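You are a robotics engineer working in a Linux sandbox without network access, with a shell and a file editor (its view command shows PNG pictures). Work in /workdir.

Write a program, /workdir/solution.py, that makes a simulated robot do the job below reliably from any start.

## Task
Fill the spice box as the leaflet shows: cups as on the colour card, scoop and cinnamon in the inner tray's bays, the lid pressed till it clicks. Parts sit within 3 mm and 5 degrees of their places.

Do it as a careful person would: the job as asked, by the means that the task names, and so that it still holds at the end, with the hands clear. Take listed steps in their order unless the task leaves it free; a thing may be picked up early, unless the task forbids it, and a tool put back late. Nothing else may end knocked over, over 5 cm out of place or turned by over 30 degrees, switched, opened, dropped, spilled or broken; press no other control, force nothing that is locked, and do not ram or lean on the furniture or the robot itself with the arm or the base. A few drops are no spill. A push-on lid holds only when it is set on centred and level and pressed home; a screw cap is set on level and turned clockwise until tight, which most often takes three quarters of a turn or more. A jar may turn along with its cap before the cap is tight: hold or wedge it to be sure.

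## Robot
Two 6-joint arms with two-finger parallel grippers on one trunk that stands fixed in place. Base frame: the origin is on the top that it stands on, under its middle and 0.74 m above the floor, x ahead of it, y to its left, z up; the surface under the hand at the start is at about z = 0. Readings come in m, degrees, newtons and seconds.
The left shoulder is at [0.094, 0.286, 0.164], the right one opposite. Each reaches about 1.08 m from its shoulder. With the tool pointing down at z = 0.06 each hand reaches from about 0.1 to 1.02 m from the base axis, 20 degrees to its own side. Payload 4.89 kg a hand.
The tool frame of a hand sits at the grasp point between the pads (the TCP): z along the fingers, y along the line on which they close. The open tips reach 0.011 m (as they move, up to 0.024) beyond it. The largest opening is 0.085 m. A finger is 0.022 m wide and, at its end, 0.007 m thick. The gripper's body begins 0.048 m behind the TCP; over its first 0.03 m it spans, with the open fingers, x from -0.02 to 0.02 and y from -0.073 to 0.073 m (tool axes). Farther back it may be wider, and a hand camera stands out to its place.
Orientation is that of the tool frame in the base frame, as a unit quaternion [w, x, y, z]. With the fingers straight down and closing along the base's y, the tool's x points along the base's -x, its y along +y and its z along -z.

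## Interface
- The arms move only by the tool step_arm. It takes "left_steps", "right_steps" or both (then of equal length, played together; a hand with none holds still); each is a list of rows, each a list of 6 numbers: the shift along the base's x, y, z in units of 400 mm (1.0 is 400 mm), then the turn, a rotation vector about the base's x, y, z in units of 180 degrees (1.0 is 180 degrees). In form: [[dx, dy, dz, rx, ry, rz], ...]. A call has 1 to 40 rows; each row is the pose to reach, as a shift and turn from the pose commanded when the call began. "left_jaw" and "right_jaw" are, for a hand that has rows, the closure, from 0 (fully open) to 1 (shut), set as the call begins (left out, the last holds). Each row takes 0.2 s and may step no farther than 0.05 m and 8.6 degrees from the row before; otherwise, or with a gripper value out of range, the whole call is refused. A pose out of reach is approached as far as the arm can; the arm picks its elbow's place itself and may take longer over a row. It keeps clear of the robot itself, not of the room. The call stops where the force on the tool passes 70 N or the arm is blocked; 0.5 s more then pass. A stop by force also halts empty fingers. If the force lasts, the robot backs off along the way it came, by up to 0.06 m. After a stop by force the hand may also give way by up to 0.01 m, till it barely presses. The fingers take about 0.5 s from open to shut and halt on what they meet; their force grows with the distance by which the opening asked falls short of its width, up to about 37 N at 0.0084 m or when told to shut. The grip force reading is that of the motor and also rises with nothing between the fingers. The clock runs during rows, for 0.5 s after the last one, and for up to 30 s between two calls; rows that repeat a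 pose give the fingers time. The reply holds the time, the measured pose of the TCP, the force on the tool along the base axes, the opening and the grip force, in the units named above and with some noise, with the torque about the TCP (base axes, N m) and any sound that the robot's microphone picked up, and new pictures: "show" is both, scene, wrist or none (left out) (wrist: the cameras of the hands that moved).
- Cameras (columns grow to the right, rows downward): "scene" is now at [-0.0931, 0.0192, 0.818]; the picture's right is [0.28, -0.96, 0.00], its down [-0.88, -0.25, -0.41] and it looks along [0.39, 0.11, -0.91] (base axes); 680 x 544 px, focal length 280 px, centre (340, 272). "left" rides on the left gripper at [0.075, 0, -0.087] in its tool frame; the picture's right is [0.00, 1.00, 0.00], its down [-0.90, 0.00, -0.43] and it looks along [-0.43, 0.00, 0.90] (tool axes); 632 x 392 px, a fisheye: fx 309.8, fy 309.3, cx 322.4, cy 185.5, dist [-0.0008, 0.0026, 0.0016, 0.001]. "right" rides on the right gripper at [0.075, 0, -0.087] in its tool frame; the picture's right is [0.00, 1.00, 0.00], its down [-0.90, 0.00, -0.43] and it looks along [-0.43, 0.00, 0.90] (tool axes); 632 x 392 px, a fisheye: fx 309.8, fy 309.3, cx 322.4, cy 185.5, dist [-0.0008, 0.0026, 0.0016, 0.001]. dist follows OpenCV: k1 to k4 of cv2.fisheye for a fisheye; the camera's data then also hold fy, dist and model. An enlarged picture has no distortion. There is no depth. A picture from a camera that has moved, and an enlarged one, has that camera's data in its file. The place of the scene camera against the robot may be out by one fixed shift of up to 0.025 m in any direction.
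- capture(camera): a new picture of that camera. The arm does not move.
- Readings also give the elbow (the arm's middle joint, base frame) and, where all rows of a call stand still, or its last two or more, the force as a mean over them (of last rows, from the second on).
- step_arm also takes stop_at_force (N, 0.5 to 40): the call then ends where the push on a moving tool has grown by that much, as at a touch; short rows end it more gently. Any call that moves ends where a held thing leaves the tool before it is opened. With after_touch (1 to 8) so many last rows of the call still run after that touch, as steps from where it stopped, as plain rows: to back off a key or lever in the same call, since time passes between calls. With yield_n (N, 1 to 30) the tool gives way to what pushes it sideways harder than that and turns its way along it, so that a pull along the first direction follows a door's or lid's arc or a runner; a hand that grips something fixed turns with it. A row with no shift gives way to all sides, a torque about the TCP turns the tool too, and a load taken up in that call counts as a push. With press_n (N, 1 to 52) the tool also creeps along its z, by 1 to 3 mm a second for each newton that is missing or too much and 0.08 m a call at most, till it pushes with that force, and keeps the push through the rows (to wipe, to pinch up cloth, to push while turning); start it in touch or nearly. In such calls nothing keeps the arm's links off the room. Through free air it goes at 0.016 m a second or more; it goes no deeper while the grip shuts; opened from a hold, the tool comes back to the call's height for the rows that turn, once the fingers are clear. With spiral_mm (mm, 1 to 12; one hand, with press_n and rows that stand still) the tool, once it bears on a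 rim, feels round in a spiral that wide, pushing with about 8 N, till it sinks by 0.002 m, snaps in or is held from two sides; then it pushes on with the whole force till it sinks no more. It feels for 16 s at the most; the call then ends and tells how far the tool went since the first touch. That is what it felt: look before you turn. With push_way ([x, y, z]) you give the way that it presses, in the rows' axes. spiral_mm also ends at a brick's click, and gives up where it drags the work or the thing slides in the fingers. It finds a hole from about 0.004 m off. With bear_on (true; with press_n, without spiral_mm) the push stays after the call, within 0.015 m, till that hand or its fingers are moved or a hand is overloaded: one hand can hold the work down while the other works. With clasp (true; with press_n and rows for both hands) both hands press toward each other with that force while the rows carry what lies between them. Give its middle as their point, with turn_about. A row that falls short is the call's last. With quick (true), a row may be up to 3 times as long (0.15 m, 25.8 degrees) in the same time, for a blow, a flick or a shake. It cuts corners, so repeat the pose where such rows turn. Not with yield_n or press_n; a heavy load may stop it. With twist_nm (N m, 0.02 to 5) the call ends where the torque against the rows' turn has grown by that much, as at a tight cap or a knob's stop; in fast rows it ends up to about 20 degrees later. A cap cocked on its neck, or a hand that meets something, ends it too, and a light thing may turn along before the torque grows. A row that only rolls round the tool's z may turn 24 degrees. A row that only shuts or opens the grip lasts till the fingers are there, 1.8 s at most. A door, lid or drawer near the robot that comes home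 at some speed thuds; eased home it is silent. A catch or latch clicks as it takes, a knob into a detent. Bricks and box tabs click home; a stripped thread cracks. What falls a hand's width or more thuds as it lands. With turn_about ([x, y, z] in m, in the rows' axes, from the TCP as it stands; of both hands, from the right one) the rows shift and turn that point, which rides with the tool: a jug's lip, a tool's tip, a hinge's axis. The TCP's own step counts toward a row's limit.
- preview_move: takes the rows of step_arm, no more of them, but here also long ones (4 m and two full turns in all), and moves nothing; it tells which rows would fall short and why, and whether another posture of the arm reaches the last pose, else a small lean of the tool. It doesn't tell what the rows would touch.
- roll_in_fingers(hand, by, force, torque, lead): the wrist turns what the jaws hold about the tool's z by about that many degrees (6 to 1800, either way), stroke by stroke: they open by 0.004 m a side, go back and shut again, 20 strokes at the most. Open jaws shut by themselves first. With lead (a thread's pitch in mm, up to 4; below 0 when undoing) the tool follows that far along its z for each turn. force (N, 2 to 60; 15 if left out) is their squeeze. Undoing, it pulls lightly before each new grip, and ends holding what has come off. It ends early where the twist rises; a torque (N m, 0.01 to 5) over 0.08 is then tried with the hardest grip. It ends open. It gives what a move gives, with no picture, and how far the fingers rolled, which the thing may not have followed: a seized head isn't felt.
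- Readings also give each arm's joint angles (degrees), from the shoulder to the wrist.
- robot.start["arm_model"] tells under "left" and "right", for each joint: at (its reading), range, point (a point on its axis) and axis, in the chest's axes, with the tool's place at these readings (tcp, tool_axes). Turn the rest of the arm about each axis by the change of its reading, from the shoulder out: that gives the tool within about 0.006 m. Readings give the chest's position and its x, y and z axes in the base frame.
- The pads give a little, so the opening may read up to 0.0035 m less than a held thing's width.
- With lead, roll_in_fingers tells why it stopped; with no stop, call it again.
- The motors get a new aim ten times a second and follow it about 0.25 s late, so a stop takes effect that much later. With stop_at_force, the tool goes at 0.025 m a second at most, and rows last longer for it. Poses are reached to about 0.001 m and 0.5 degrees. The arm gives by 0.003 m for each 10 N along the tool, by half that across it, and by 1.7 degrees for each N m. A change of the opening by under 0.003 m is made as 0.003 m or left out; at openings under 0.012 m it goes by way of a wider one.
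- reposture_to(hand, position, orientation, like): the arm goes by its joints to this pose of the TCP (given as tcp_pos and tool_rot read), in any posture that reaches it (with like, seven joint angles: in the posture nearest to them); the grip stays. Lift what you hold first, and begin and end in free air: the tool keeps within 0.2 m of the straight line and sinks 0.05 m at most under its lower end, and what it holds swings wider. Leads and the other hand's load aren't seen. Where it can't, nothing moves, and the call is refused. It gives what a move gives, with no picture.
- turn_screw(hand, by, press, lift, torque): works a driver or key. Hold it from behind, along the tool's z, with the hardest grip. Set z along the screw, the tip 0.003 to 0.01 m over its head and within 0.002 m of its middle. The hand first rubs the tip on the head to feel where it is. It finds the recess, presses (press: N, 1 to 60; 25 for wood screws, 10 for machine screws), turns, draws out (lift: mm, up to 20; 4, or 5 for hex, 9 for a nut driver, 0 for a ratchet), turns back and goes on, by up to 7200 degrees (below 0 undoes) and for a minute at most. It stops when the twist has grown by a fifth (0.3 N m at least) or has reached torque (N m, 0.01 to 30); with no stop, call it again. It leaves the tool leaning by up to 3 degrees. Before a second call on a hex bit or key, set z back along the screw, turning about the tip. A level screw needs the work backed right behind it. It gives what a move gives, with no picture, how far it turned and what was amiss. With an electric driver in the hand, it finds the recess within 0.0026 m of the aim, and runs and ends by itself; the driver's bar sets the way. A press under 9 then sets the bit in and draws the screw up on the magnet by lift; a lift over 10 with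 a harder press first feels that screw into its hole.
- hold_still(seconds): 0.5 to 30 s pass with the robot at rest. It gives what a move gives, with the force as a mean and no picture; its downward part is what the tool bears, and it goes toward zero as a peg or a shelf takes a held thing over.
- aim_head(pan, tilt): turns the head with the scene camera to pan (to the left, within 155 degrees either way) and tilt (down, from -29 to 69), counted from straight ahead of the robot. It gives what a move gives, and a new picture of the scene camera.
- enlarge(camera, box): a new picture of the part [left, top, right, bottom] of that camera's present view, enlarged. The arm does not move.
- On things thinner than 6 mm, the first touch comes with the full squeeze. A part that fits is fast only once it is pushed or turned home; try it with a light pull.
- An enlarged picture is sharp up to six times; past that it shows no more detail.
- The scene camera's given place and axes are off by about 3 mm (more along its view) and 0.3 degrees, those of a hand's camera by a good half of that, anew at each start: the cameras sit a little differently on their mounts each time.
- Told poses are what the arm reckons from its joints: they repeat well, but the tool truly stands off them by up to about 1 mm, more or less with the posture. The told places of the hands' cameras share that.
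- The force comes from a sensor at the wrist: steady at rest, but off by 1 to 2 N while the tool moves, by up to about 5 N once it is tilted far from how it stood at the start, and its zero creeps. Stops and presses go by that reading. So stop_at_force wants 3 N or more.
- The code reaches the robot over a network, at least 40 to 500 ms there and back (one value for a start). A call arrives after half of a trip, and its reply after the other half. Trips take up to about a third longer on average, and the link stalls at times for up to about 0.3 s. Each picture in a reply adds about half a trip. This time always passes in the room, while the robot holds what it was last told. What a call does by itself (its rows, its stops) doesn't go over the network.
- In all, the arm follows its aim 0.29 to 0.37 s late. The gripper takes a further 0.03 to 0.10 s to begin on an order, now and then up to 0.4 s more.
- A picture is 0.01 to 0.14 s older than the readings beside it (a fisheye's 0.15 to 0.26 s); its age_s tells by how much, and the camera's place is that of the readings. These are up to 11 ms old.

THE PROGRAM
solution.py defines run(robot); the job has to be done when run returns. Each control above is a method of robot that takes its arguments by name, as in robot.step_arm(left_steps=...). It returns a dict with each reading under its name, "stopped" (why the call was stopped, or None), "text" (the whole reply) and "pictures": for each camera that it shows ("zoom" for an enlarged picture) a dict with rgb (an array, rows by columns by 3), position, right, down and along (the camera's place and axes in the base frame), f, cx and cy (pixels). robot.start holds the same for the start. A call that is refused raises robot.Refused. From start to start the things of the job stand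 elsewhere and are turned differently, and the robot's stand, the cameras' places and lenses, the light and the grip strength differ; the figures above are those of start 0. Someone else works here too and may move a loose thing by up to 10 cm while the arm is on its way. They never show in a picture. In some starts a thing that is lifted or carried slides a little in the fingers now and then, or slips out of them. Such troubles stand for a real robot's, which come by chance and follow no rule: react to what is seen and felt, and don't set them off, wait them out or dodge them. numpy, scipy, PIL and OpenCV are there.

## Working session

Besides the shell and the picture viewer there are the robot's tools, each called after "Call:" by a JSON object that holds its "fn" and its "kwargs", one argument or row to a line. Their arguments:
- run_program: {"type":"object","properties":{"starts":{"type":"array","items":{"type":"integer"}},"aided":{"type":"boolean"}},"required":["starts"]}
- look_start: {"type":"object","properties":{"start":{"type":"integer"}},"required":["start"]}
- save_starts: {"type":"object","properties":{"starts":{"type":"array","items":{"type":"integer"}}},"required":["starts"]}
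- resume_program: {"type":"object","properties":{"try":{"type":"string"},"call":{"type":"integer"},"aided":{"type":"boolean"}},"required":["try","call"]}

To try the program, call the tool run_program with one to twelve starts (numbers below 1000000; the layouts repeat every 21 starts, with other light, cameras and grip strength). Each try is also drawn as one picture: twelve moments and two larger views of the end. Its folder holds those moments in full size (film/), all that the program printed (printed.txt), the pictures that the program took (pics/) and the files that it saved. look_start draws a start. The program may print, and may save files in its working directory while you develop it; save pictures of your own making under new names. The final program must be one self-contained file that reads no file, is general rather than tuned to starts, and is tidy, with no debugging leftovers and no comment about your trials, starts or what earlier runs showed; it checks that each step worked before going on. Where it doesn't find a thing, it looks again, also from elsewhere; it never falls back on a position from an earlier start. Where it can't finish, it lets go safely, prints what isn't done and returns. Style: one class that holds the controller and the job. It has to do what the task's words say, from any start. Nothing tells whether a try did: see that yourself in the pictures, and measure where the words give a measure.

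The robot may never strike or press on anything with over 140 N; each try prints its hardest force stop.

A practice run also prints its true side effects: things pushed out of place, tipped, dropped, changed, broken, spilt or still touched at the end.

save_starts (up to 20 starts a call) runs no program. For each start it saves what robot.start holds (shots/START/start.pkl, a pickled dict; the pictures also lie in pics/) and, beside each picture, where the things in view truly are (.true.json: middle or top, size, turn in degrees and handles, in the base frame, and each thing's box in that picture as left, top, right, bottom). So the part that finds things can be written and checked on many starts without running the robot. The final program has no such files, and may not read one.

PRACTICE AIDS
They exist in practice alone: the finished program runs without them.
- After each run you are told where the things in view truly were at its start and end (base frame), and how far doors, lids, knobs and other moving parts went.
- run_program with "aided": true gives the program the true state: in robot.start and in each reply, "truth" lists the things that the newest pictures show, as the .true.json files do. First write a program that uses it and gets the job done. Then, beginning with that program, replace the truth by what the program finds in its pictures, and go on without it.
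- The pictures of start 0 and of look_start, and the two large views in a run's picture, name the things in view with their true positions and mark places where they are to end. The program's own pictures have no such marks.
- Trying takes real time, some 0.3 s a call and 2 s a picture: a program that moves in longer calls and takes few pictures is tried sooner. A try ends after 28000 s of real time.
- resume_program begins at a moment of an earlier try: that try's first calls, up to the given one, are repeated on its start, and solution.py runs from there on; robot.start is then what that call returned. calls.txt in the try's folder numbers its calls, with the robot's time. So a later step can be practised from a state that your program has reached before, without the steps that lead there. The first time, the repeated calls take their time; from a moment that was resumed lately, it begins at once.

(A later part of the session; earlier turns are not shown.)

```bash
cd /workdir; wc -l dev/sol.py dev/hook.py; cat dev/build.sh; ls runs; sed -n 1,330p dev/sol.py
```

```text
  837 dev/sol.py
   86 dev/hook.py
  923 total
cd /workdir; cat dev/sol.py dev/hook.py "$@" > solution.py; python -c "import ast;ast.parse(open('/workdir/solution.py').read())"
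002_start1
003_start0
004_start0
005_start0
006_start0
007_start0
007_start1
007_start12
008_start0
009_start0
010_start0
011_start12
012_start0
013_start3
014_start1
014_start15
014_start8
014_start9
015_start1
016_start0
017_start0
017_start1
017_start12
017_start2
017_start3
017_start8
018_start3
019_start0
019_start1
019_start10
019_start11
019_start12
019_start3
019_start4
019_start5
019_start6
019_start7
019_start8
019_start9
020_start0
020_start1
020_start10
020_start11
020_start13
020_start14
020_start15
020_start16
020_start5
020_start7
020_start8
020_start9
"""Fills the spice box as its leaflet and colour card show, and presses the lid shut.

A pose is [x, y, z, yaw, pitch, roll] in metres and degrees, in the base frame.  A thing's pose is
that of the middle of its foot, with x along its length.  A hand's pose is that of its TCP; its
angles are zero with the fingers straight down and the camera toward the robot, and its pitch is
called lean.
"""
import cv2
import numpy as np
from scipy import ndimage
from scipy.spatial.transform import Rotation

# The job, in the leaflet's order.  Each cup's bearing in the ring is that on the colour card.
CUPS = {"salt": None, "cardamom": -60, "chilli": -120, "turmeric": 180, "cumin": 120, "coriander": 60, "mustard": 0}
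PARTS = [*CUPS, "tray", "cinnamon", "scoop", "lid"]
THINGS = ["box", *PARTS]
RING_RADIUS, BAY_OFFSET = 0.059, 0.0422
BOX_RADIUS, BOX_HEIGHT = 0.092, 0.074
SEAT = {"box": 0.0, "cup": 0.004, "tray": 0.042, "cinnamon": 0.045, "scoop": 0.045, "lid": 0.063}
HOLDERS = {"cup": "box", "cinnamon": "tray", "scoop": "tray"}
SYMMETRY = {"tray": 180, "cinnamon": 180, "scoop": 360}

# The room that things take up, as upright cylinders: (place along the thing, radius, height).
BULK = {
    "box": [(0, 0.093, BOX_HEIGHT)],
    "cup": [(0, 0.028, 0.038)],
    "tray": [(0, 0.087, 0.008), (0, 0.0105, 0.027)],
    "cinnamon": [(x, 0.014, 0.019) for x in (-0.026, 0, 0.026)],
    "scoop": [(x, 0.014, 0.014) for x in (-0.0235, 0, 0.0235)],
    "lid": [(0, 0.097, 0.016), (0, 0.014, 0.040)],
}

# Grips: the opening on the thing, the opening to come and go with, the opening asked for to hold,
# the fingertips' height over the thing's foot, the pads' bite, and for long things the hand's turn
# and place on them.  A thing goes into the box by its first grip; the second serves to bring it out
# of a tight spot.  Cups stand too close in the box for anything but fingers spread inside them.
SPREAD = dict(width=0.030, free=0.008, hold=0.030, tips=0.0263, bite=0)
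GRIPS = {
    "cup": [SPREAD, dict(width=0.054, free=0.070, hold=0.047, tips=0.010, bite=0.012)],
    "tray": [dict(width=0.021, free=0.033, hold=0.011, tips=0.011, bite=0.008)],
    "cinnamon": [dict(width=0.072, free=0.084, hold=0.063, tips=0.0068, bite=0.004, turn=90),
                 dict(width=0.020, free=0.032, hold=0.011, tips=0.002, bite=0.003, turn=0)],
    "scoop": [dict(width=0.012, free=0.023, hold=0.0, tips=0.0064, bite=0.003, turn=0, along=0.005),
              dict(width=0.074, free=0.085, hold=0.065, tips=0.005, bite=0.003, turn=90)],
    "lid": [dict(width=0.028, free=0.042, hold=0.018, tips=0.021, bite=0.010)],
}

# Colours against that of the table: log red/green, log green/blue, log green.
TINT = np.array([[1, 0, 0], [-1, 1, 1], [0, -1, 0]], np.float32)
TINT_SCATTER = np.float32([0.06, 0.10, 0.40])
COLOURS = {
    "salt": (-0.28, -0.22, 0.77), "cardamom": (-0.41, 0.34, 0.12), "chilli": (0.75, -0.10, -0.60),
    "turmeric": (0.06, 1.05, 0.36), "cumin": (0.0, 0.10, -0.29), "coriander": (-0.13, 0.12, 0.30),
    "mustard": (-0.20, -0.22, -0.68), "cinnamon": (0.20, 0.13, -0.12), "scoop": (-0.08, 0.10, 0.65),
    "table": (0, 0, 0),
}
CELL = 0.002
POSE_SLACK = np.array([0.01, 0.01, 0.0007, 10, 0.01, 0.01])

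# The robot.  A finger's back is FINGER_THICKNESS from its pad at FINGER_RISE over its tip.
HANDS = ("left", "right")
DOWN = np.diag([-1.0, 1.0, -1.0])
EYE, SIGHT = np.array([0.075, 0, -0.087]), np.array([-0.326, 0, 0.946])
OPEN = 0.085
FINGER_RISE = np.array([0, 0.006, 0.008, 0.016, 0.026, 0.033, 0.040, 0.055, 0.070])
FINGER_THICKNESS = np.array([0.007, 0.007, 0.012, 0.013, 0.014, 0.017, 0.024, 0.035, 0.045])
WRIST_NEAREST, WRIST_FARTHEST = 0.236, 0.86
CRUISE = 0.14
PARKED = {"left": np.array([-0.03, 0.91, 0.30, 70, 0, 0]), "right": np.array([0.40, -0.40, 0.30, 0, 0, 0])}
LOOKOUTS = [(0.20, -0.45), (0.42, -0.36), (0.40, -0.08), (0.15, -0.19),
            (0.13, 0.17), (0.40, 0.15), (0.22, 0.38), (0.42, 0.45), (0.20, 0.60)]


class SpiceBoxFiller:
    def __init__(self, robot):
        self.robot = robot
        self.reply = robot.start
        self.base = {hand: np.array(robot.start["arm_model"][hand]["point"][0][:2]) for hand in HANDS}
        self.shapes = self.build_shapes()
        self.mount = {}
        self.places = {}
        self.hand = None
        self.load = None
        self.clicked = False
        self.latest = None
        self.tries = dict.fromkeys(PARTS, 0)

    # ------------------------------------------------------------------ the job

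    def run(self):
        try:
            self.survey()
            while not self.clicked:
                name = next((part for part in PARTS if not self.in_place(part)), None)
                self.tries[name or "lid"] += 1
                if self.tries[name or "lid"] > 9:
                    raise RuntimeError(f"the {name or 'lid'} will not go to its place")
                if name:
                    self.transfer(name)
                else:
                    self.press_lid()
            print("The spice box is filled and its lid has clicked shut.")
        except (RuntimeError, self.robot.Refused) as trouble:
            undone = [part for part in PARTS if part == "lid" or not self.in_place(part)]
            print(f"Stopped: {trouble}. Not done: {', '.join(undone)}.")
        self.withdraw()

    def withdraw(self):
        if self.load:
            self.set_aside()
        if self.hand:
            self.travel(self.hand, PARKED[self.hand])

    def goal(self, name):
        box = self.places["box"]
        goal = np.array([*box[:2], SEAT[self.kind(name)], 90, 0, 0])
        if CUPS.get(name) is not None:
            goal[:2] += RING_RADIUS * self.heading(CUPS[name])
        elif name in ("cinnamon", "scoop") and self.in_box("tray"):
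            tray = self.places["tray"]
            goal[3] = -90 + self.wrap(tray[3] - 90, 180)
            goal[:2] = tray[:2] + BAY_OFFSET * self.heading(goal[3] + (90 if name == "cinnamon" else -90))
        return goal

    def in_box(self, name):
        return (name in self.places and "box" in self.places
                and np.hypot(*(self.places[name] - self.places["box"])[:2]) < BOX_RADIUS)

    def covered(self, name):
        covers = {"cup": ("tray", "lid"), "lid": (), "box": ("lid",)}.get(self.kind(name), ("lid",))
        return self.in_box(name) and any(self.in_box(cover) for cover in covers)

    def in_place(self, name):
        if not self.in_box(name):
            return False
        miss = self.places[name] - self.goal(name)
        turned = abs(self.wrap(miss[3], SYMMETRY[name])) if name in SYMMETRY else 0
        shift, turn = (0.0018, 2.5) if name == self.latest and self.tries[name] < 4 else (0.0026, 4.0)
        return self.covered(name) or (np.hypot(*miss[:2]) <= shift and turned <= turn)

    def transfer(self, name):
        """Moves a part to its place, or else to a spot from which it can be taken there."""
        self.latest = name
        spot, way = None, self.choose(self.ways(name, self.places[name], self.goal(name)))
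        if way is None:
            spot, way = self.stopover(name)
        hand, grip, take, leave = way
        done = self.pick(name, grip, take) and self.place(leave, spot)
        self.inspect()
        if not done and not self.in_box(name):
            self.locate(name)

    def pick(self, name, grip, take):
        hand, planned = self.hand, self.places[name].copy()
        top = planned[2] + BULK[self.kind(name)][-1][2]
        landmark = HOLDERS.get(self.kind(name), name) if self.in_box(name) else name
        if not (self.travel(hand, self.raised(take, max(top + 0.012, 0.048) + self.tip(grip["free"])), opening=grip["free"])
                and self.follow(self.picture(), landmark)
                and self.lower(self.carried(take, planned, self.places[name])) < 0.002):
            return False
        self.set_opening(grip["hold"])
        self.load = dict(name=name, grip=grip, hand=self.pose(hand), thing=self.places[name].copy())
        if not self.check_load(self.picture()):
            self.let_go()
        return self.load is not None

    def place(self, leave, spot):
        """Carries the load to its place, or to a spot on the table, and lets it go there."""
        name = self.load["name"]
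        holder = HOLDERS.get(self.kind(name)) if spot is None else None
        for _ in range(3):
            if not self.carry(self.carried(self.load["hand"], self.load["thing"], self.target(name, leave, spot))):
                break
            view = self.picture()
            if not self.check_load(view) or (holder and not self.follow(view, holder)):
                break
            if self.set_down(self.target(name, leave, spot)):
                return True
        self.set_aside()
        return False

    def target(self, name, leave, spot):
        """Where the load is to stand, turned so that the hand's yaw comes nearest to the planned one."""
        target = self.goal(name) if spot is None else spot.copy()
        yaw = self.load["thing"][3] + leave[3] - self.load["hand"][3]
        target[3] = yaw + self.wrap(target[3] - yaw, SYMMETRY[name]) if name in SYMMETRY else yaw
        return target

    def carry(self, leave):
        """Takes the load over the hand's pose leave, no higher than the things on the way require."""
        hand, start = self.hand, self.pose(self.hand)
        height = BOX_HEIGHT + 0.016 + self.load["hand"][2] - self.load["thing"][2]
        lifted = start + [0, 0, np.clip(height - start[2], 0, 0.012), 0, 0, 0]
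        above = np.r_[leave[:2], height, leave[3:]]
        return self.move(hand, [lifted], 0.006) and self.move(hand, self.arch(hand, lifted, above, height), 0.028)

    def check_load(self, view):
        """Tells whether the load is in the fingers, and notes how it sits there if enough of it shows."""
        hand, load = self.pose(self.hand), self.load
        expected = self.carried(load["thing"], load["hand"], hand)
        seen, agreement = self.fit(view, load["name"], expected, 0.45)
        if agreement >= 0.6:
            load.update(hand=hand, thing=np.r_[seen[:2], expected[2], seen[3], 0, 0])
        return agreement >= 0.3 and abs(self.reply[self.hand + "_gripper_width"] - load["grip"]["width"]) < 0.005

    def set_down(self, target):
        hand, load = self.hand, self.load
        leave = self.carried(load["hand"], load["thing"], target)
        self.move(hand, [np.r_[leave[:2], self.pose(hand)[2] - 0.006, leave[3:]]], 0.004)
        if self.lower(leave) > 0.007:
            return False
        self.places[load["name"]] = target
        self.let_go()
        return True

    def let_go(self):
        self.set_opening(self.load["grip"]["free"])
        self.load = None
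        self.move(self.hand, [self.raised(self.pose(self.hand), CRUISE)], 0.02)

    def set_aside(self):
        """Puts the load down on the nearest free spot of the table."""
        hand, load = self.hand, self.load
        here = self.carried(load["thing"], load["hand"], self.pose(hand)) * [1, 1, 0, 1, 0, 0]
        for spot in self.free_spots(load["name"], here)[:12]:
            leave = self.carried(load["hand"], load["thing"], spot)
            if self.in_reach(hand, leave) and self.can_visit(hand, leave) and self.carry(leave) and self.set_down(spot):
                return
        self.lower(self.pose(hand) * [1, 1, 0, 1, 1, 1])
        self.places[load["name"]] = here
        self.let_go()

    def press_lid(self):
        """Presses on the knob with the shut fingers, harder each time, till the lid clicks."""
        hand, lid = self.hand, self.places["lid"]
        knob = np.array([*lid[:2], SEAT["lid"] + BULK["lid"][1][2] + self.tip(0), self.pose(hand)[3], 0, 0])
        self.travel(hand, knob + [0, 0, 0.02, 0, 0, 0], opening=0)
        early = self.lower(knob - [0, 0, 0.004, 0, 0, 0]) - 0.004
        if self.reply["stopped"] and early < 0.004:
            for force in (25, 38, 52):
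                if not self.clicked:
                    self.step(hand, [[0] * 6] * 10, press_n=force)
        self.move(hand, [self.raised(self.pose(hand), CRUISE + 0.03)], 0.02)
        if not self.clicked:
            self.locate("lid")
            self.transfer("lid")

    # ------------------------------------------------------------------ planning

    def grasp(self, grip, thing, yaw, lean):
        slant = np.radians(lean)
        height = grip["tips"] + grip["bite"] * np.cos(slant) + 0.011 * abs(np.sin(slant))
        touch = np.r_[thing[:2] + grip.get("along", 0) * self.heading(thing[3]), thing[2] + height, yaw, lean, 0]
        return self.backed(touch, self.tip(min(grip["width"], grip["free"])) - grip["bite"])

    def hand_points(self, pose, opening):
        reach = self.tip(opening)
        corners = np.vstack([
            np.c_[np.where(FINGER_RISE < 0.03, 0.0115, 0.0135), opening / 2 + FINGER_THICKNESS, reach - FINGER_RISE],
            [[0.0115, opening / 2, reach], [0.02, opening / 2 + 0.014, reach - 0.039], [0.02, 0.073, -0.048],
             [0.02, 0.04, -0.048], [0.04, 0.03, -0.08], [0.045, 0.045, -0.15]]])
        points = np.vstack([corners * [x, y, 1] for x in (-1, 0, 1) for y in (-1, 1)]
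                           + [EYE + [x, y, 0.015] for x in (-0.015, 0.025) for y in (-0.025, 0.025)])
        return points @ (self.axes(pose) @ DOWN).T + pose[:3]

    def cylinders(self, names):
        """The robot's posts and the named things as rows of x, y, radius and top."""
        rows = [[*base, 0.08, 0.25] for base in self.base.values()] + [[0, 0, 0.06, 1.0]]
        for name in names:
            pose = self.places[name]
            rows += [[*pose[:2] + along * self.heading(pose[3]), radius, pose[2] + height]
                     for along, radius, height in BULK[self.kind(name)]]
        return np.array(rows)

    def awkwardness(self, hand, pose, opening, obstacles):
        """Grows as the hand nears other things or leans; infinite where it cannot go."""
        if not self.in_reach(hand, pose):
            return np.inf
        points = self.hand_points(pose, opening)
        beside = np.linalg.norm(points[:, None, :2] - obstacles[:, :2], axis=2) - obstacles[:, 2]
        gaps = np.maximum(beside, points[:, 2:] - obstacles[:, 3]).min(0)
        wall = np.abs(np.linalg.norm(points[:, :2] - self.places["box"][:2], axis=1) - BOX_RADIUS) - 0.001
        gaps = np.r_[gaps, np.maximum(wall, points[:, 2] - BOX_HEIGHT).min() - 0.002]
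        if gaps.min() < 0.001:
            return np.inf
        out = pose[:2] - self.base[hand]
        askew = abs(self.wrap(pose[3] - self.bearing(out)))
        cramped = np.interp(np.hypot(*out), [0.20, 0.26], [0.4, 0.03])
        return 30 * np.exp(-gaps / 0.006).sum() + 0.5 * pose[4] + cramped * askew

    def ways(self, name, start, end):
        """Ways to bring a thing from start to end, best first, as (hand, grip, take, leave)."""
        others = [other for other in self.places if other not in (name, "box")]
        grips = GRIPS[self.kind(name)][:1 if end[2] > 0 or (name in CUPS and start[2] > 0) else 2]
        found = []
        for hand, other in (HANDS, HANDS[::-1]):
            if start[2] == 0 and np.hypot(*(start[:2] - self.base[other])) < 0.3:
                continue
            for rank, grip in enumerate(grips):
                obstacles = self.cylinders([other for other in others if not (grip is SPREAD and other in CUPS)])
                opening = max(grip["free"], grip["width"])
                yaws = start[3] + grip["turn"] + np.array([0, 180]) if "turn" in grip else np.arange(-180, 180, 15)
                turns = end[3] - start[3] + np.arange(0, 360, SYMMETRY[name]) if name in SYMMETRY else np.arange(0, 360, 15)
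                for lean in [0] if grip is SPREAD else range(0, 41, 5):
                    leave_costs = {}
                    for yaw in yaws:
                        take = self.unwound(hand, self.grasp(grip, start, yaw, lean))
                        cost = self.awkwardness(hand, take, opening, obstacles) + 30 * rank + 40 * (hand != self.hand)
                        for turn in turns if cost < np.inf else ():
                            key = round(yaw + turn) % 360
                            if key not in leave_costs:
                                leave = self.unwound(hand, self.grasp(grip, end, yaw + turn, lean))
                                leave_costs[key] = leave, self.awkwardness(hand, leave, opening, obstacles)
                            leave, more = leave_costs[key]
                            if more < np.inf:
                                found.append((cost + more + 0.03 * abs(leave[3] - take[3]), (hand, grip, take, leave)))
        return [way for _, way in sorted(found, key=lambda entry: entry[0])]

    def choose(self, ways, previews=24):
        """The first of the ways that the arm can really go."""
        refused = set()
        for hand, grip, take, leave in ways:
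            if len(refused) >= previews:
                break
            if (hand, *take) in refused or (hand, *leave) in refused:
                continue
            self.use(hand)
            if not self.can_visit(hand, take):
                refused.add((hand, *take))
            elif not self.can_visit(hand, take, leave):
```

```bash
cd /workdir; sed -n 330,600p dev/sol.py
```

```text
            elif not self.can_visit(hand, take, leave):
                refused.add((hand, *leave))
            else:
                return hand, grip, take, leave
        return None

    def free_spots(self, name, near):
        """Poses on the open table that leave room round the thing, nearest first."""
        obstacles = self.cylinders([other for other in self.places if other != name])
        size = max(abs(along) + radius for along, radius, _ in BULK[self.kind(name)])
        spots = np.mgrid[0.08:0.47 - size:0.02, -0.44:0.62:0.02].reshape(2, -1).T
        room = np.linalg.norm(spots[:, None] - obstacles[:, :2], axis=2) - obstacles[:, 2] - size
        spots = spots[(room.min(1) > 0.025) & (room[:, :2].min(1) > 0.18 - size)]
        return [np.array([*spot, 0, near[3], 0, 0]) for spot in sorted(spots, key=lambda spot: np.hypot(*(spot - near[:2])))]

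    def stopover(self, name):
        """A spot on the table from which the part can go to its place, and a way to bring it there."""
        start, chances = self.places[name], 8
        for spot in self.free_spots(name, start):
            spot[3] += 45 * (chances % 3 - 1) * (name in SYMMETRY)
            if np.hypot(*(spot - start)[:2]) > 0.03 and self.ways(name, spot, self.goal(name)):
                way = self.choose(self.ways(name, start, spot))
                if way is not None:
                    return spot, way
                chances -= 1
                if not chances:
                    break
        raise RuntimeError(f"no hand can get at the {name}")

    # ------------------------------------------------------------------ looking

    def survey(self, near=None):
        """Looks over the table, first from high up and then from closer, till every thing is found."""
        points = LOOKOUTS if near is None else sorted(LOOKOUTS, key=lambda point: np.hypot(*(point - near[:2])))
        for distance, shift in ((0.38, (0, 0)), (0.27, (-0.06, 0.06)), (0.27, (0.07, -0.07))):
            for point in points:
                missing = [name for name in THINGS if name not in self.places]
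                if not missing:
                    return
                view = self.look(HANDS[point[1] < 0], np.array([*np.add(point, shift), 0]), distance)
                for name in missing if view else ():
                    self.find(view, name)
        missing = [name for name in THINGS if name not in self.places]
        if missing:
            raise RuntimeError(f"the {' and the '.join(missing)} cannot be found")

    def locate(self, name):
        """Finds a thing anew: where it was last, and failing that anywhere."""
        last = self.places[name]
        hand = self.hand if self.in_box(name) else HANDS[int(last[1] < 0)]
        contents = self.contents() if name == "box" else []
        del self.places[name]
        view = self.look(hand, last[:3] + [0, 0, 0.03], 0.25)
        if not (view and self.find(view, name)):
            self.survey(last)
        for part in contents:
            self.places[part][:2] += self.places["box"][:2] - last[:2]

    def contents(self):
        return [part for part in PARTS if self.in_box(part)]

    def note(self, name, pose):
        """Sets a thing's pose; what it holds goes with it."""
        for part in self.contents():
            if name in ("box", HOLDERS.get(self.kind(part))):
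                self.places[part][:2] += pose[:2] - self.places[name][:2]
        self.places[name] = pose

    def follow(self, view, name):
        """Measures a thing where it was last seen; tells whether it is still there."""
        seen = self.measure(view, name, self.places[name], 0.45)
        if seen is not None:
            self.note(name, seen)
        return seen is not None

    def inspect(self):
        """Measures the box and all that shows in it."""
        view = self.look_into_box()
        for name in [name for name in ["box", *self.contents()] if not self.covered(name)]:
            if not (view and self.follow(view, name)):
                self.locate(name)
                view = self.look_into_box()

    def calibrate(self):
        """Finds how the camera truly sits on the hand, from the box's rim seen from three sides."""
        hand = self.hand
        for _ in range(3):
            box = self.places["box"]
            facing = self.bearing(box[:2] - self.base[hand])
            views = [self.look_into_box(facing + turn + np.array([0, -20, 20, -40, 40])) for turn in (-100, 100, 0)]
            views = [view for view in views if view]
            start = np.r_[np.zeros(6), box[:2]]
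            state, slack = start.copy(), np.array([0.002, 0.002, 0.004] + [0.003] * 3 + [0.05] * 2)
            for reach in (0.009, 0.005, 0.002, 0.0015) if len(views) > 1 else ():
                terms = []
                for view in views:
                    view = self.remounted(view, state[:6])
                    points, planes, misses, strength = self.trace(view, "box", np.r_[state[6:], box[2:]], reach)
                    swing = np.cross(planes, points - view["position"])
                    terms.append(np.c_[-planes @ view["tool"], swing @ view["tool"], planes[:, :2], misses, strength])
                terms = np.vstack(terms)
                state += self.solve(terms[:, :8], terms[:, 8], terms[:, 9], state - start, slack, reach)
            box = np.r_[state[6:], box[2:]]
            fits = [self.measure(self.remounted(view, state[:6]), "box", box) for view in views]
            if len(views) > 1 and all(seen is not None and np.abs(seen - box)[:2].max() < 0.0015 for seen in fits):
                self.mount[hand] = state[:6]
                self.note("box", box)
                return
            self.locate("box")
        raise RuntimeError("the box cannot be measured")

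    def look_into_box(self, yaws=None):
        view = self.look(self.hand, self.places["box"][:3] + [0, 0, BOX_HEIGHT], 0.23, yaws)
        return view and self.closer(view, "box", self.places["box"])

    def look(self, hand, point, distance, yaws=None):
        """A picture with the point in the free part of the hand camera's view, or None."""
        self.change_to(hand)
        facing, posts, poses = self.bearing(point[:2] - self.base[hand]), self.cylinders([]), []
        for lean in (10, 19, 27, 35, 43):
            for yaw in facing + np.arange(-90, 91, 30) if yaws is None else yaws:
                pose = np.array([0, 0, 0, yaw, lean, 0.0])
                pose[:3] = point - self.axes(pose) @ DOWN @ (EYE + distance * SIGHT)
                room = np.linalg.norm(self.hand_points(pose, OPEN)[:, None, :2] - posts[:, :2], axis=2) - posts[:, 2]
                if self.in_reach(hand, pose) and room.min() > 0.03:
                    poses.append((abs(lean - 19) + 0.1 * abs(yaw - (facing if yaws is None else yaws[0])), pose))
        for _, pose in sorted(poses, key=lambda entry: entry[0])[:14]:
            if self.can_visit(hand, pose):
                self.move(hand, [self.raised(self.pose(hand), CRUISE)], 0.02)
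                self.travel(hand, pose, opening=OPEN)
                return self.picture()
        return None

    def picture(self):
        self.reply = self.robot.hold_still(seconds=0.5)
        view = self.view_of(self.robot.capture(camera=self.hand)["pictures"][self.hand])
        grid = self.plane(view["position"], 0.3, 0, 0.005)
        tints = self.sample(view, grid)[self.visible(view, grid)] @ TINT
        warm = tints[(tints[:, 0] > 0.12) & (tints[:, 0] < 0.5)]
        view["wood"] = np.median(warm if len(warm) else tints, 0)
        return view

    def closer(self, view, name, pose):
        """An enlarged picture of the thing."""
        pixels = self.project(view, self.outline(view, name, pose)[0])
        size = view["log"].shape[1::-1]
        half = min(0.55 * np.ptp(pixels, axis=0).max() + 12, min(size) / 2)
        middle = np.clip((pixels.min(0) + pixels.max(0)) / 2, half, np.subtract(size, half))
        box = [int(edge) for edge in (*(middle - half), *(middle + half))]
        return self.view_of(self.robot.enlarge(camera=self.hand, box=box)["pictures"]["zoom"]) | {"wood": view["wood"]}

    def view_of(self, picture):
        pose = self.pose(self.hand)
        view = dict(picture, log=np.log(picture["rgb"].astype(np.float32) + 12),
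                    axes=np.array([picture["right"], picture["down"], picture["along"]]).T,
                    tcp=pose[:3], tool=self.axes(pose) @ DOWN, opening=self.reply[self.hand + "_gripper_width"])
        return self.remounted(view, self.mount.get(self.hand, np.zeros(6)))

    @staticmethod
    def remounted(view, mount):
        return dict(view, position=view["position"] + view["tool"] @ mount[:3],
                    axes=Rotation.from_rotvec(view["tool"] @ mount[3:]).as_matrix() @ view["axes"])

    # ------------------------------------------------------------------ reading pictures

    def build_shapes(self):
        """For each thing: the mix of log colours that falls across its edges, the edges, and a patch of its colour.

        An edge is cut across at many points.  Each cut has five corners: x, y, z and the edge's normal.
        """
        def cuts(points, normals, profile):
            out, z = np.array(profile + profile[-1:] * (5 - len(profile))).T
            return np.array([np.c_[point + out[:, None] * normal, z, [normal] * 5] for point, normal in zip(points, normals)])

        def circle(radius, *heights, side=1, count=48, x=0.0, gap=0):
            out = self.heading(np.linspace(gap, 360 - gap, 2 * count + 1)[1::2])
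            return cuts(out * radius + [x, 0], out * side, [(0, z) for z in heights])

        def lines(x, y, length, apart, normal, profile, side=1):
            marks = np.linspace(-0.5, 0.5, max(3, int(length / 0.004)))[:, None] * length * self.heading(normal + 90)
            return np.vstack([cuts(marks + [x, y] + out * apart / 2, [out * side] * len(marks), profile)
                              for out in self.heading(np.array([normal, normal + 180]))])

        bays = [lines(0, y, length - 0.009, apart + side * 0.0036, normal, [(0, 0.008)], side)
                for y in (-BAY_OFFSET, BAY_OFFSET) for side in (-1, 1)
                for length, apart, normal in ((0.087, 0.037, 90), (0.037, 0.087, 0))]
        sticks = [(0.0094, 0.0026), (0.010, 0.005), (0.0094, 0.0074), (0.0042, 0.0165), (0.003, 0.0177)]
        shapes = {
            "box": ((-1, 0, 1), [circle(0.0918, BOX_HEIGHT, count=120)]),
            "cup": ((0, 0, 0.8), [circle(0.0277, 0.038), circle(0.0259, 0.038, side=-1)]),
            "salt": ((0, 0, 1.2), [circle(0.0275, 0.038), circle(0.0257, 0.038, 0.024, side=-1)]),
            "tray": ((1, 0, -0.5), [circle(0.0877, 0.010, count=72), circle(0.0825, 0.010, side=-1, count=72), *bays]),
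            "cinnamon": ((1.6, -1.6, 0), [lines(0, 0, 0.066, 0, 90, sticks),
                                          lines(0, 0, 0.012, 0.072, 0, [(0, 0.003), (0, 0.010)]),
                                          lines(0, 0, 0.005, 0.003, 0, [(0, 0.0185)], side=-1)]),
            "scoop": ((-0.5, 1.3, 0), [lines(0.0135, 0, 0.040, 0.011, 90, [(0, 0.011), (0, 0.006)]),
                                       lines(0, 0, 0.004, 0.073, 0, [(0, 0.010), (0, 0.006)])[:3],
                                       circle(0.0135, 0.014, count=16, x=-0.0235, gap=40),
                                       circle(0.0113, 0.014, side=-1, count=16, x=-0.0235)]),
            "lid": ((-0.6, 0, 1.2), [circle(0.0945, 0.016, count=90), circle(0.0704, 0.016, side=-1, count=72)]),
        }
        patches = {"cup": np.vstack([circle(radius, 0.034, count=16) for radius in (0.008, 0.016)]),
                   "cinnamon": lines(0, 0, 0.055, 0.006, 90, [(0, 0.015)]),
                   "scoop": lines(0.0135, 0, 0.032, 0.004, 90, [(0, 0.012)])}
        return {name: dict(mix=np.float32(mix), edges=np.vstack(edges), patch=patches.get(self.kind(name)))
                for name in THINGS for mix, edges in [shapes.get(name, shapes["cup"])]}

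    @staticmethod
    def plane(centre, half, height, cell):
        marks = np.arange(-half, half, cell)
        return np.stack(np.broadcast_arrays(centre[0] + marks[:, None], centre[1] + marks, height), -1)

    @staticmethod
    def project(view, points):
        x, y, z = np.moveaxis((points - view["position"]) @ view["axes"], -1, 0)
        if view.get("model") == "fisheye":
            off = np.hypot(x, y) + 1e-9
            angle = np.arctan2(off, z)
            scale = angle * np.polyval([*view["dist"][::-1], 1], angle ** 2) / off
        else:
            scale = 1 / np.maximum(z, 1e-3)
        return np.stack([view["cx"] + view["f"] * x * scale, view["cy"] + view.get("fy", view["f"]) * y * scale], -1)

    def sample(self, view, points):
        pixels = (self.project(view, points) - 0.5).astype(np.float32)
        return cv2.remap(view["log"], pixels[..., 0], pixels[..., 1], cv2.INTER_LINEAR, borderMode=cv2.BORDER_REPLICATE)

    def visible(self, view, points):
        """Which points lie in the picture and not behind the box's wall or the hand's own fingers."""
        middle = np.array(view["log"].shape[1::-1]) / 2
        rays = points - view["position"]
        seen = (np.abs(self.project(view, points) - middle) < middle - 3).all(-1)
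        seen &= rays @ view["axes"][:, 2] > 0.55 * np.linalg.norm(rays, axis=-1)
        if "box" in self.places:
            level = points + rays * np.maximum(BOX_HEIGHT - 0.004 - points[..., 2:], 0) / rays[..., 2:]
            seen &= np.equal(*(np.linalg.norm(at[..., :2] - self.places["box"][:2], axis=-1) < 0.089 for at in (points, level)))
        eye, rays = (view["position"] - view["tcp"]) @ view["tool"], rays @ view["tool"]
        for x in (0.013, 0, -0.013):
            share = (x - eye[0]) / np.minimum(rays[..., 0], -1e-6)
            beside = np.abs(eye[1] + share * rays[..., 1]) - view["opening"] / 2
            rise = self.tip(view["opening"]) - eye[2] - share * rays[..., 2]
            finger = (rise > -0.002) & (beside > -0.003) & (beside < np.interp(rise, FINGER_RISE, FINGER_THICKNESS) + 0.003)
            seen &= ~((share < 1) & (finger | (rise > 0.052)))
        return seen

    def colour_fits(self, view, name, pose):
        """Whether the colour there is the thing's, and nearer to that than to what it might be taken for."""
        if name not in COLOURS:
            return True
        points = self.shapes[name]["patch"][:, 0, :3] @ self.axes(pose).T + pose[:3]
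        tints = self.sample(view, points[None])[0][self.visible(view, points)] @ TINT - view["wood"]
        if len(tints) < len(points) / 3:
            return False
        misses = {other: np.linalg.norm((np.median(tints, 0) - COLOURS[other]) / TINT_SCATTER)
                  for other in (CUPS if name in CUPS else (name, "table"))}
        return misses[name] <= min(2.5, *misses.values())

    def candidates(self, view, name, floor):
        """Likely poses of a thing at the height floor: where the picture's edges run along its outline."""
        edges = self.shapes[name]["edges"][:, 1]
        grid = self.plane(view["position"], 0.85 * view["position"][2], floor + np.median(edges[:, 2]), CELL / 2)
        rows, columns = np.gradient(cv2.GaussianBlur(self.sample(view, grid), (0, 0), 1) @ TINT / TINT_SCATTER, axis=(0, 1))
        *grain, strength = (cv2.GaussianBlur(image.sum(-1), (0, 0), 1)[::2, ::2]
                            for image in (rows ** 2 - columns ** 2, 2 * rows * columns, rows ** 2 + columns ** 2))
        grid = grid[::2, ::2]
        seen = self.visible(view, grid).astype(np.float32)
        grain *= seen / (strength + 0.01)
        size = int(np.hypot(*edges[:, :2].T).max() / CELL) + 4
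        best, yaws = np.full(seen.shape, -1.0), np.zeros(seen.shape)
        for yaw in range(0, SYMMETRY.get(name, 1), 6):
            cells = edges[:, :2] @ self.axes([0, 0, 0, yaw, 0, 0])[:2, :2].T / CELL
```

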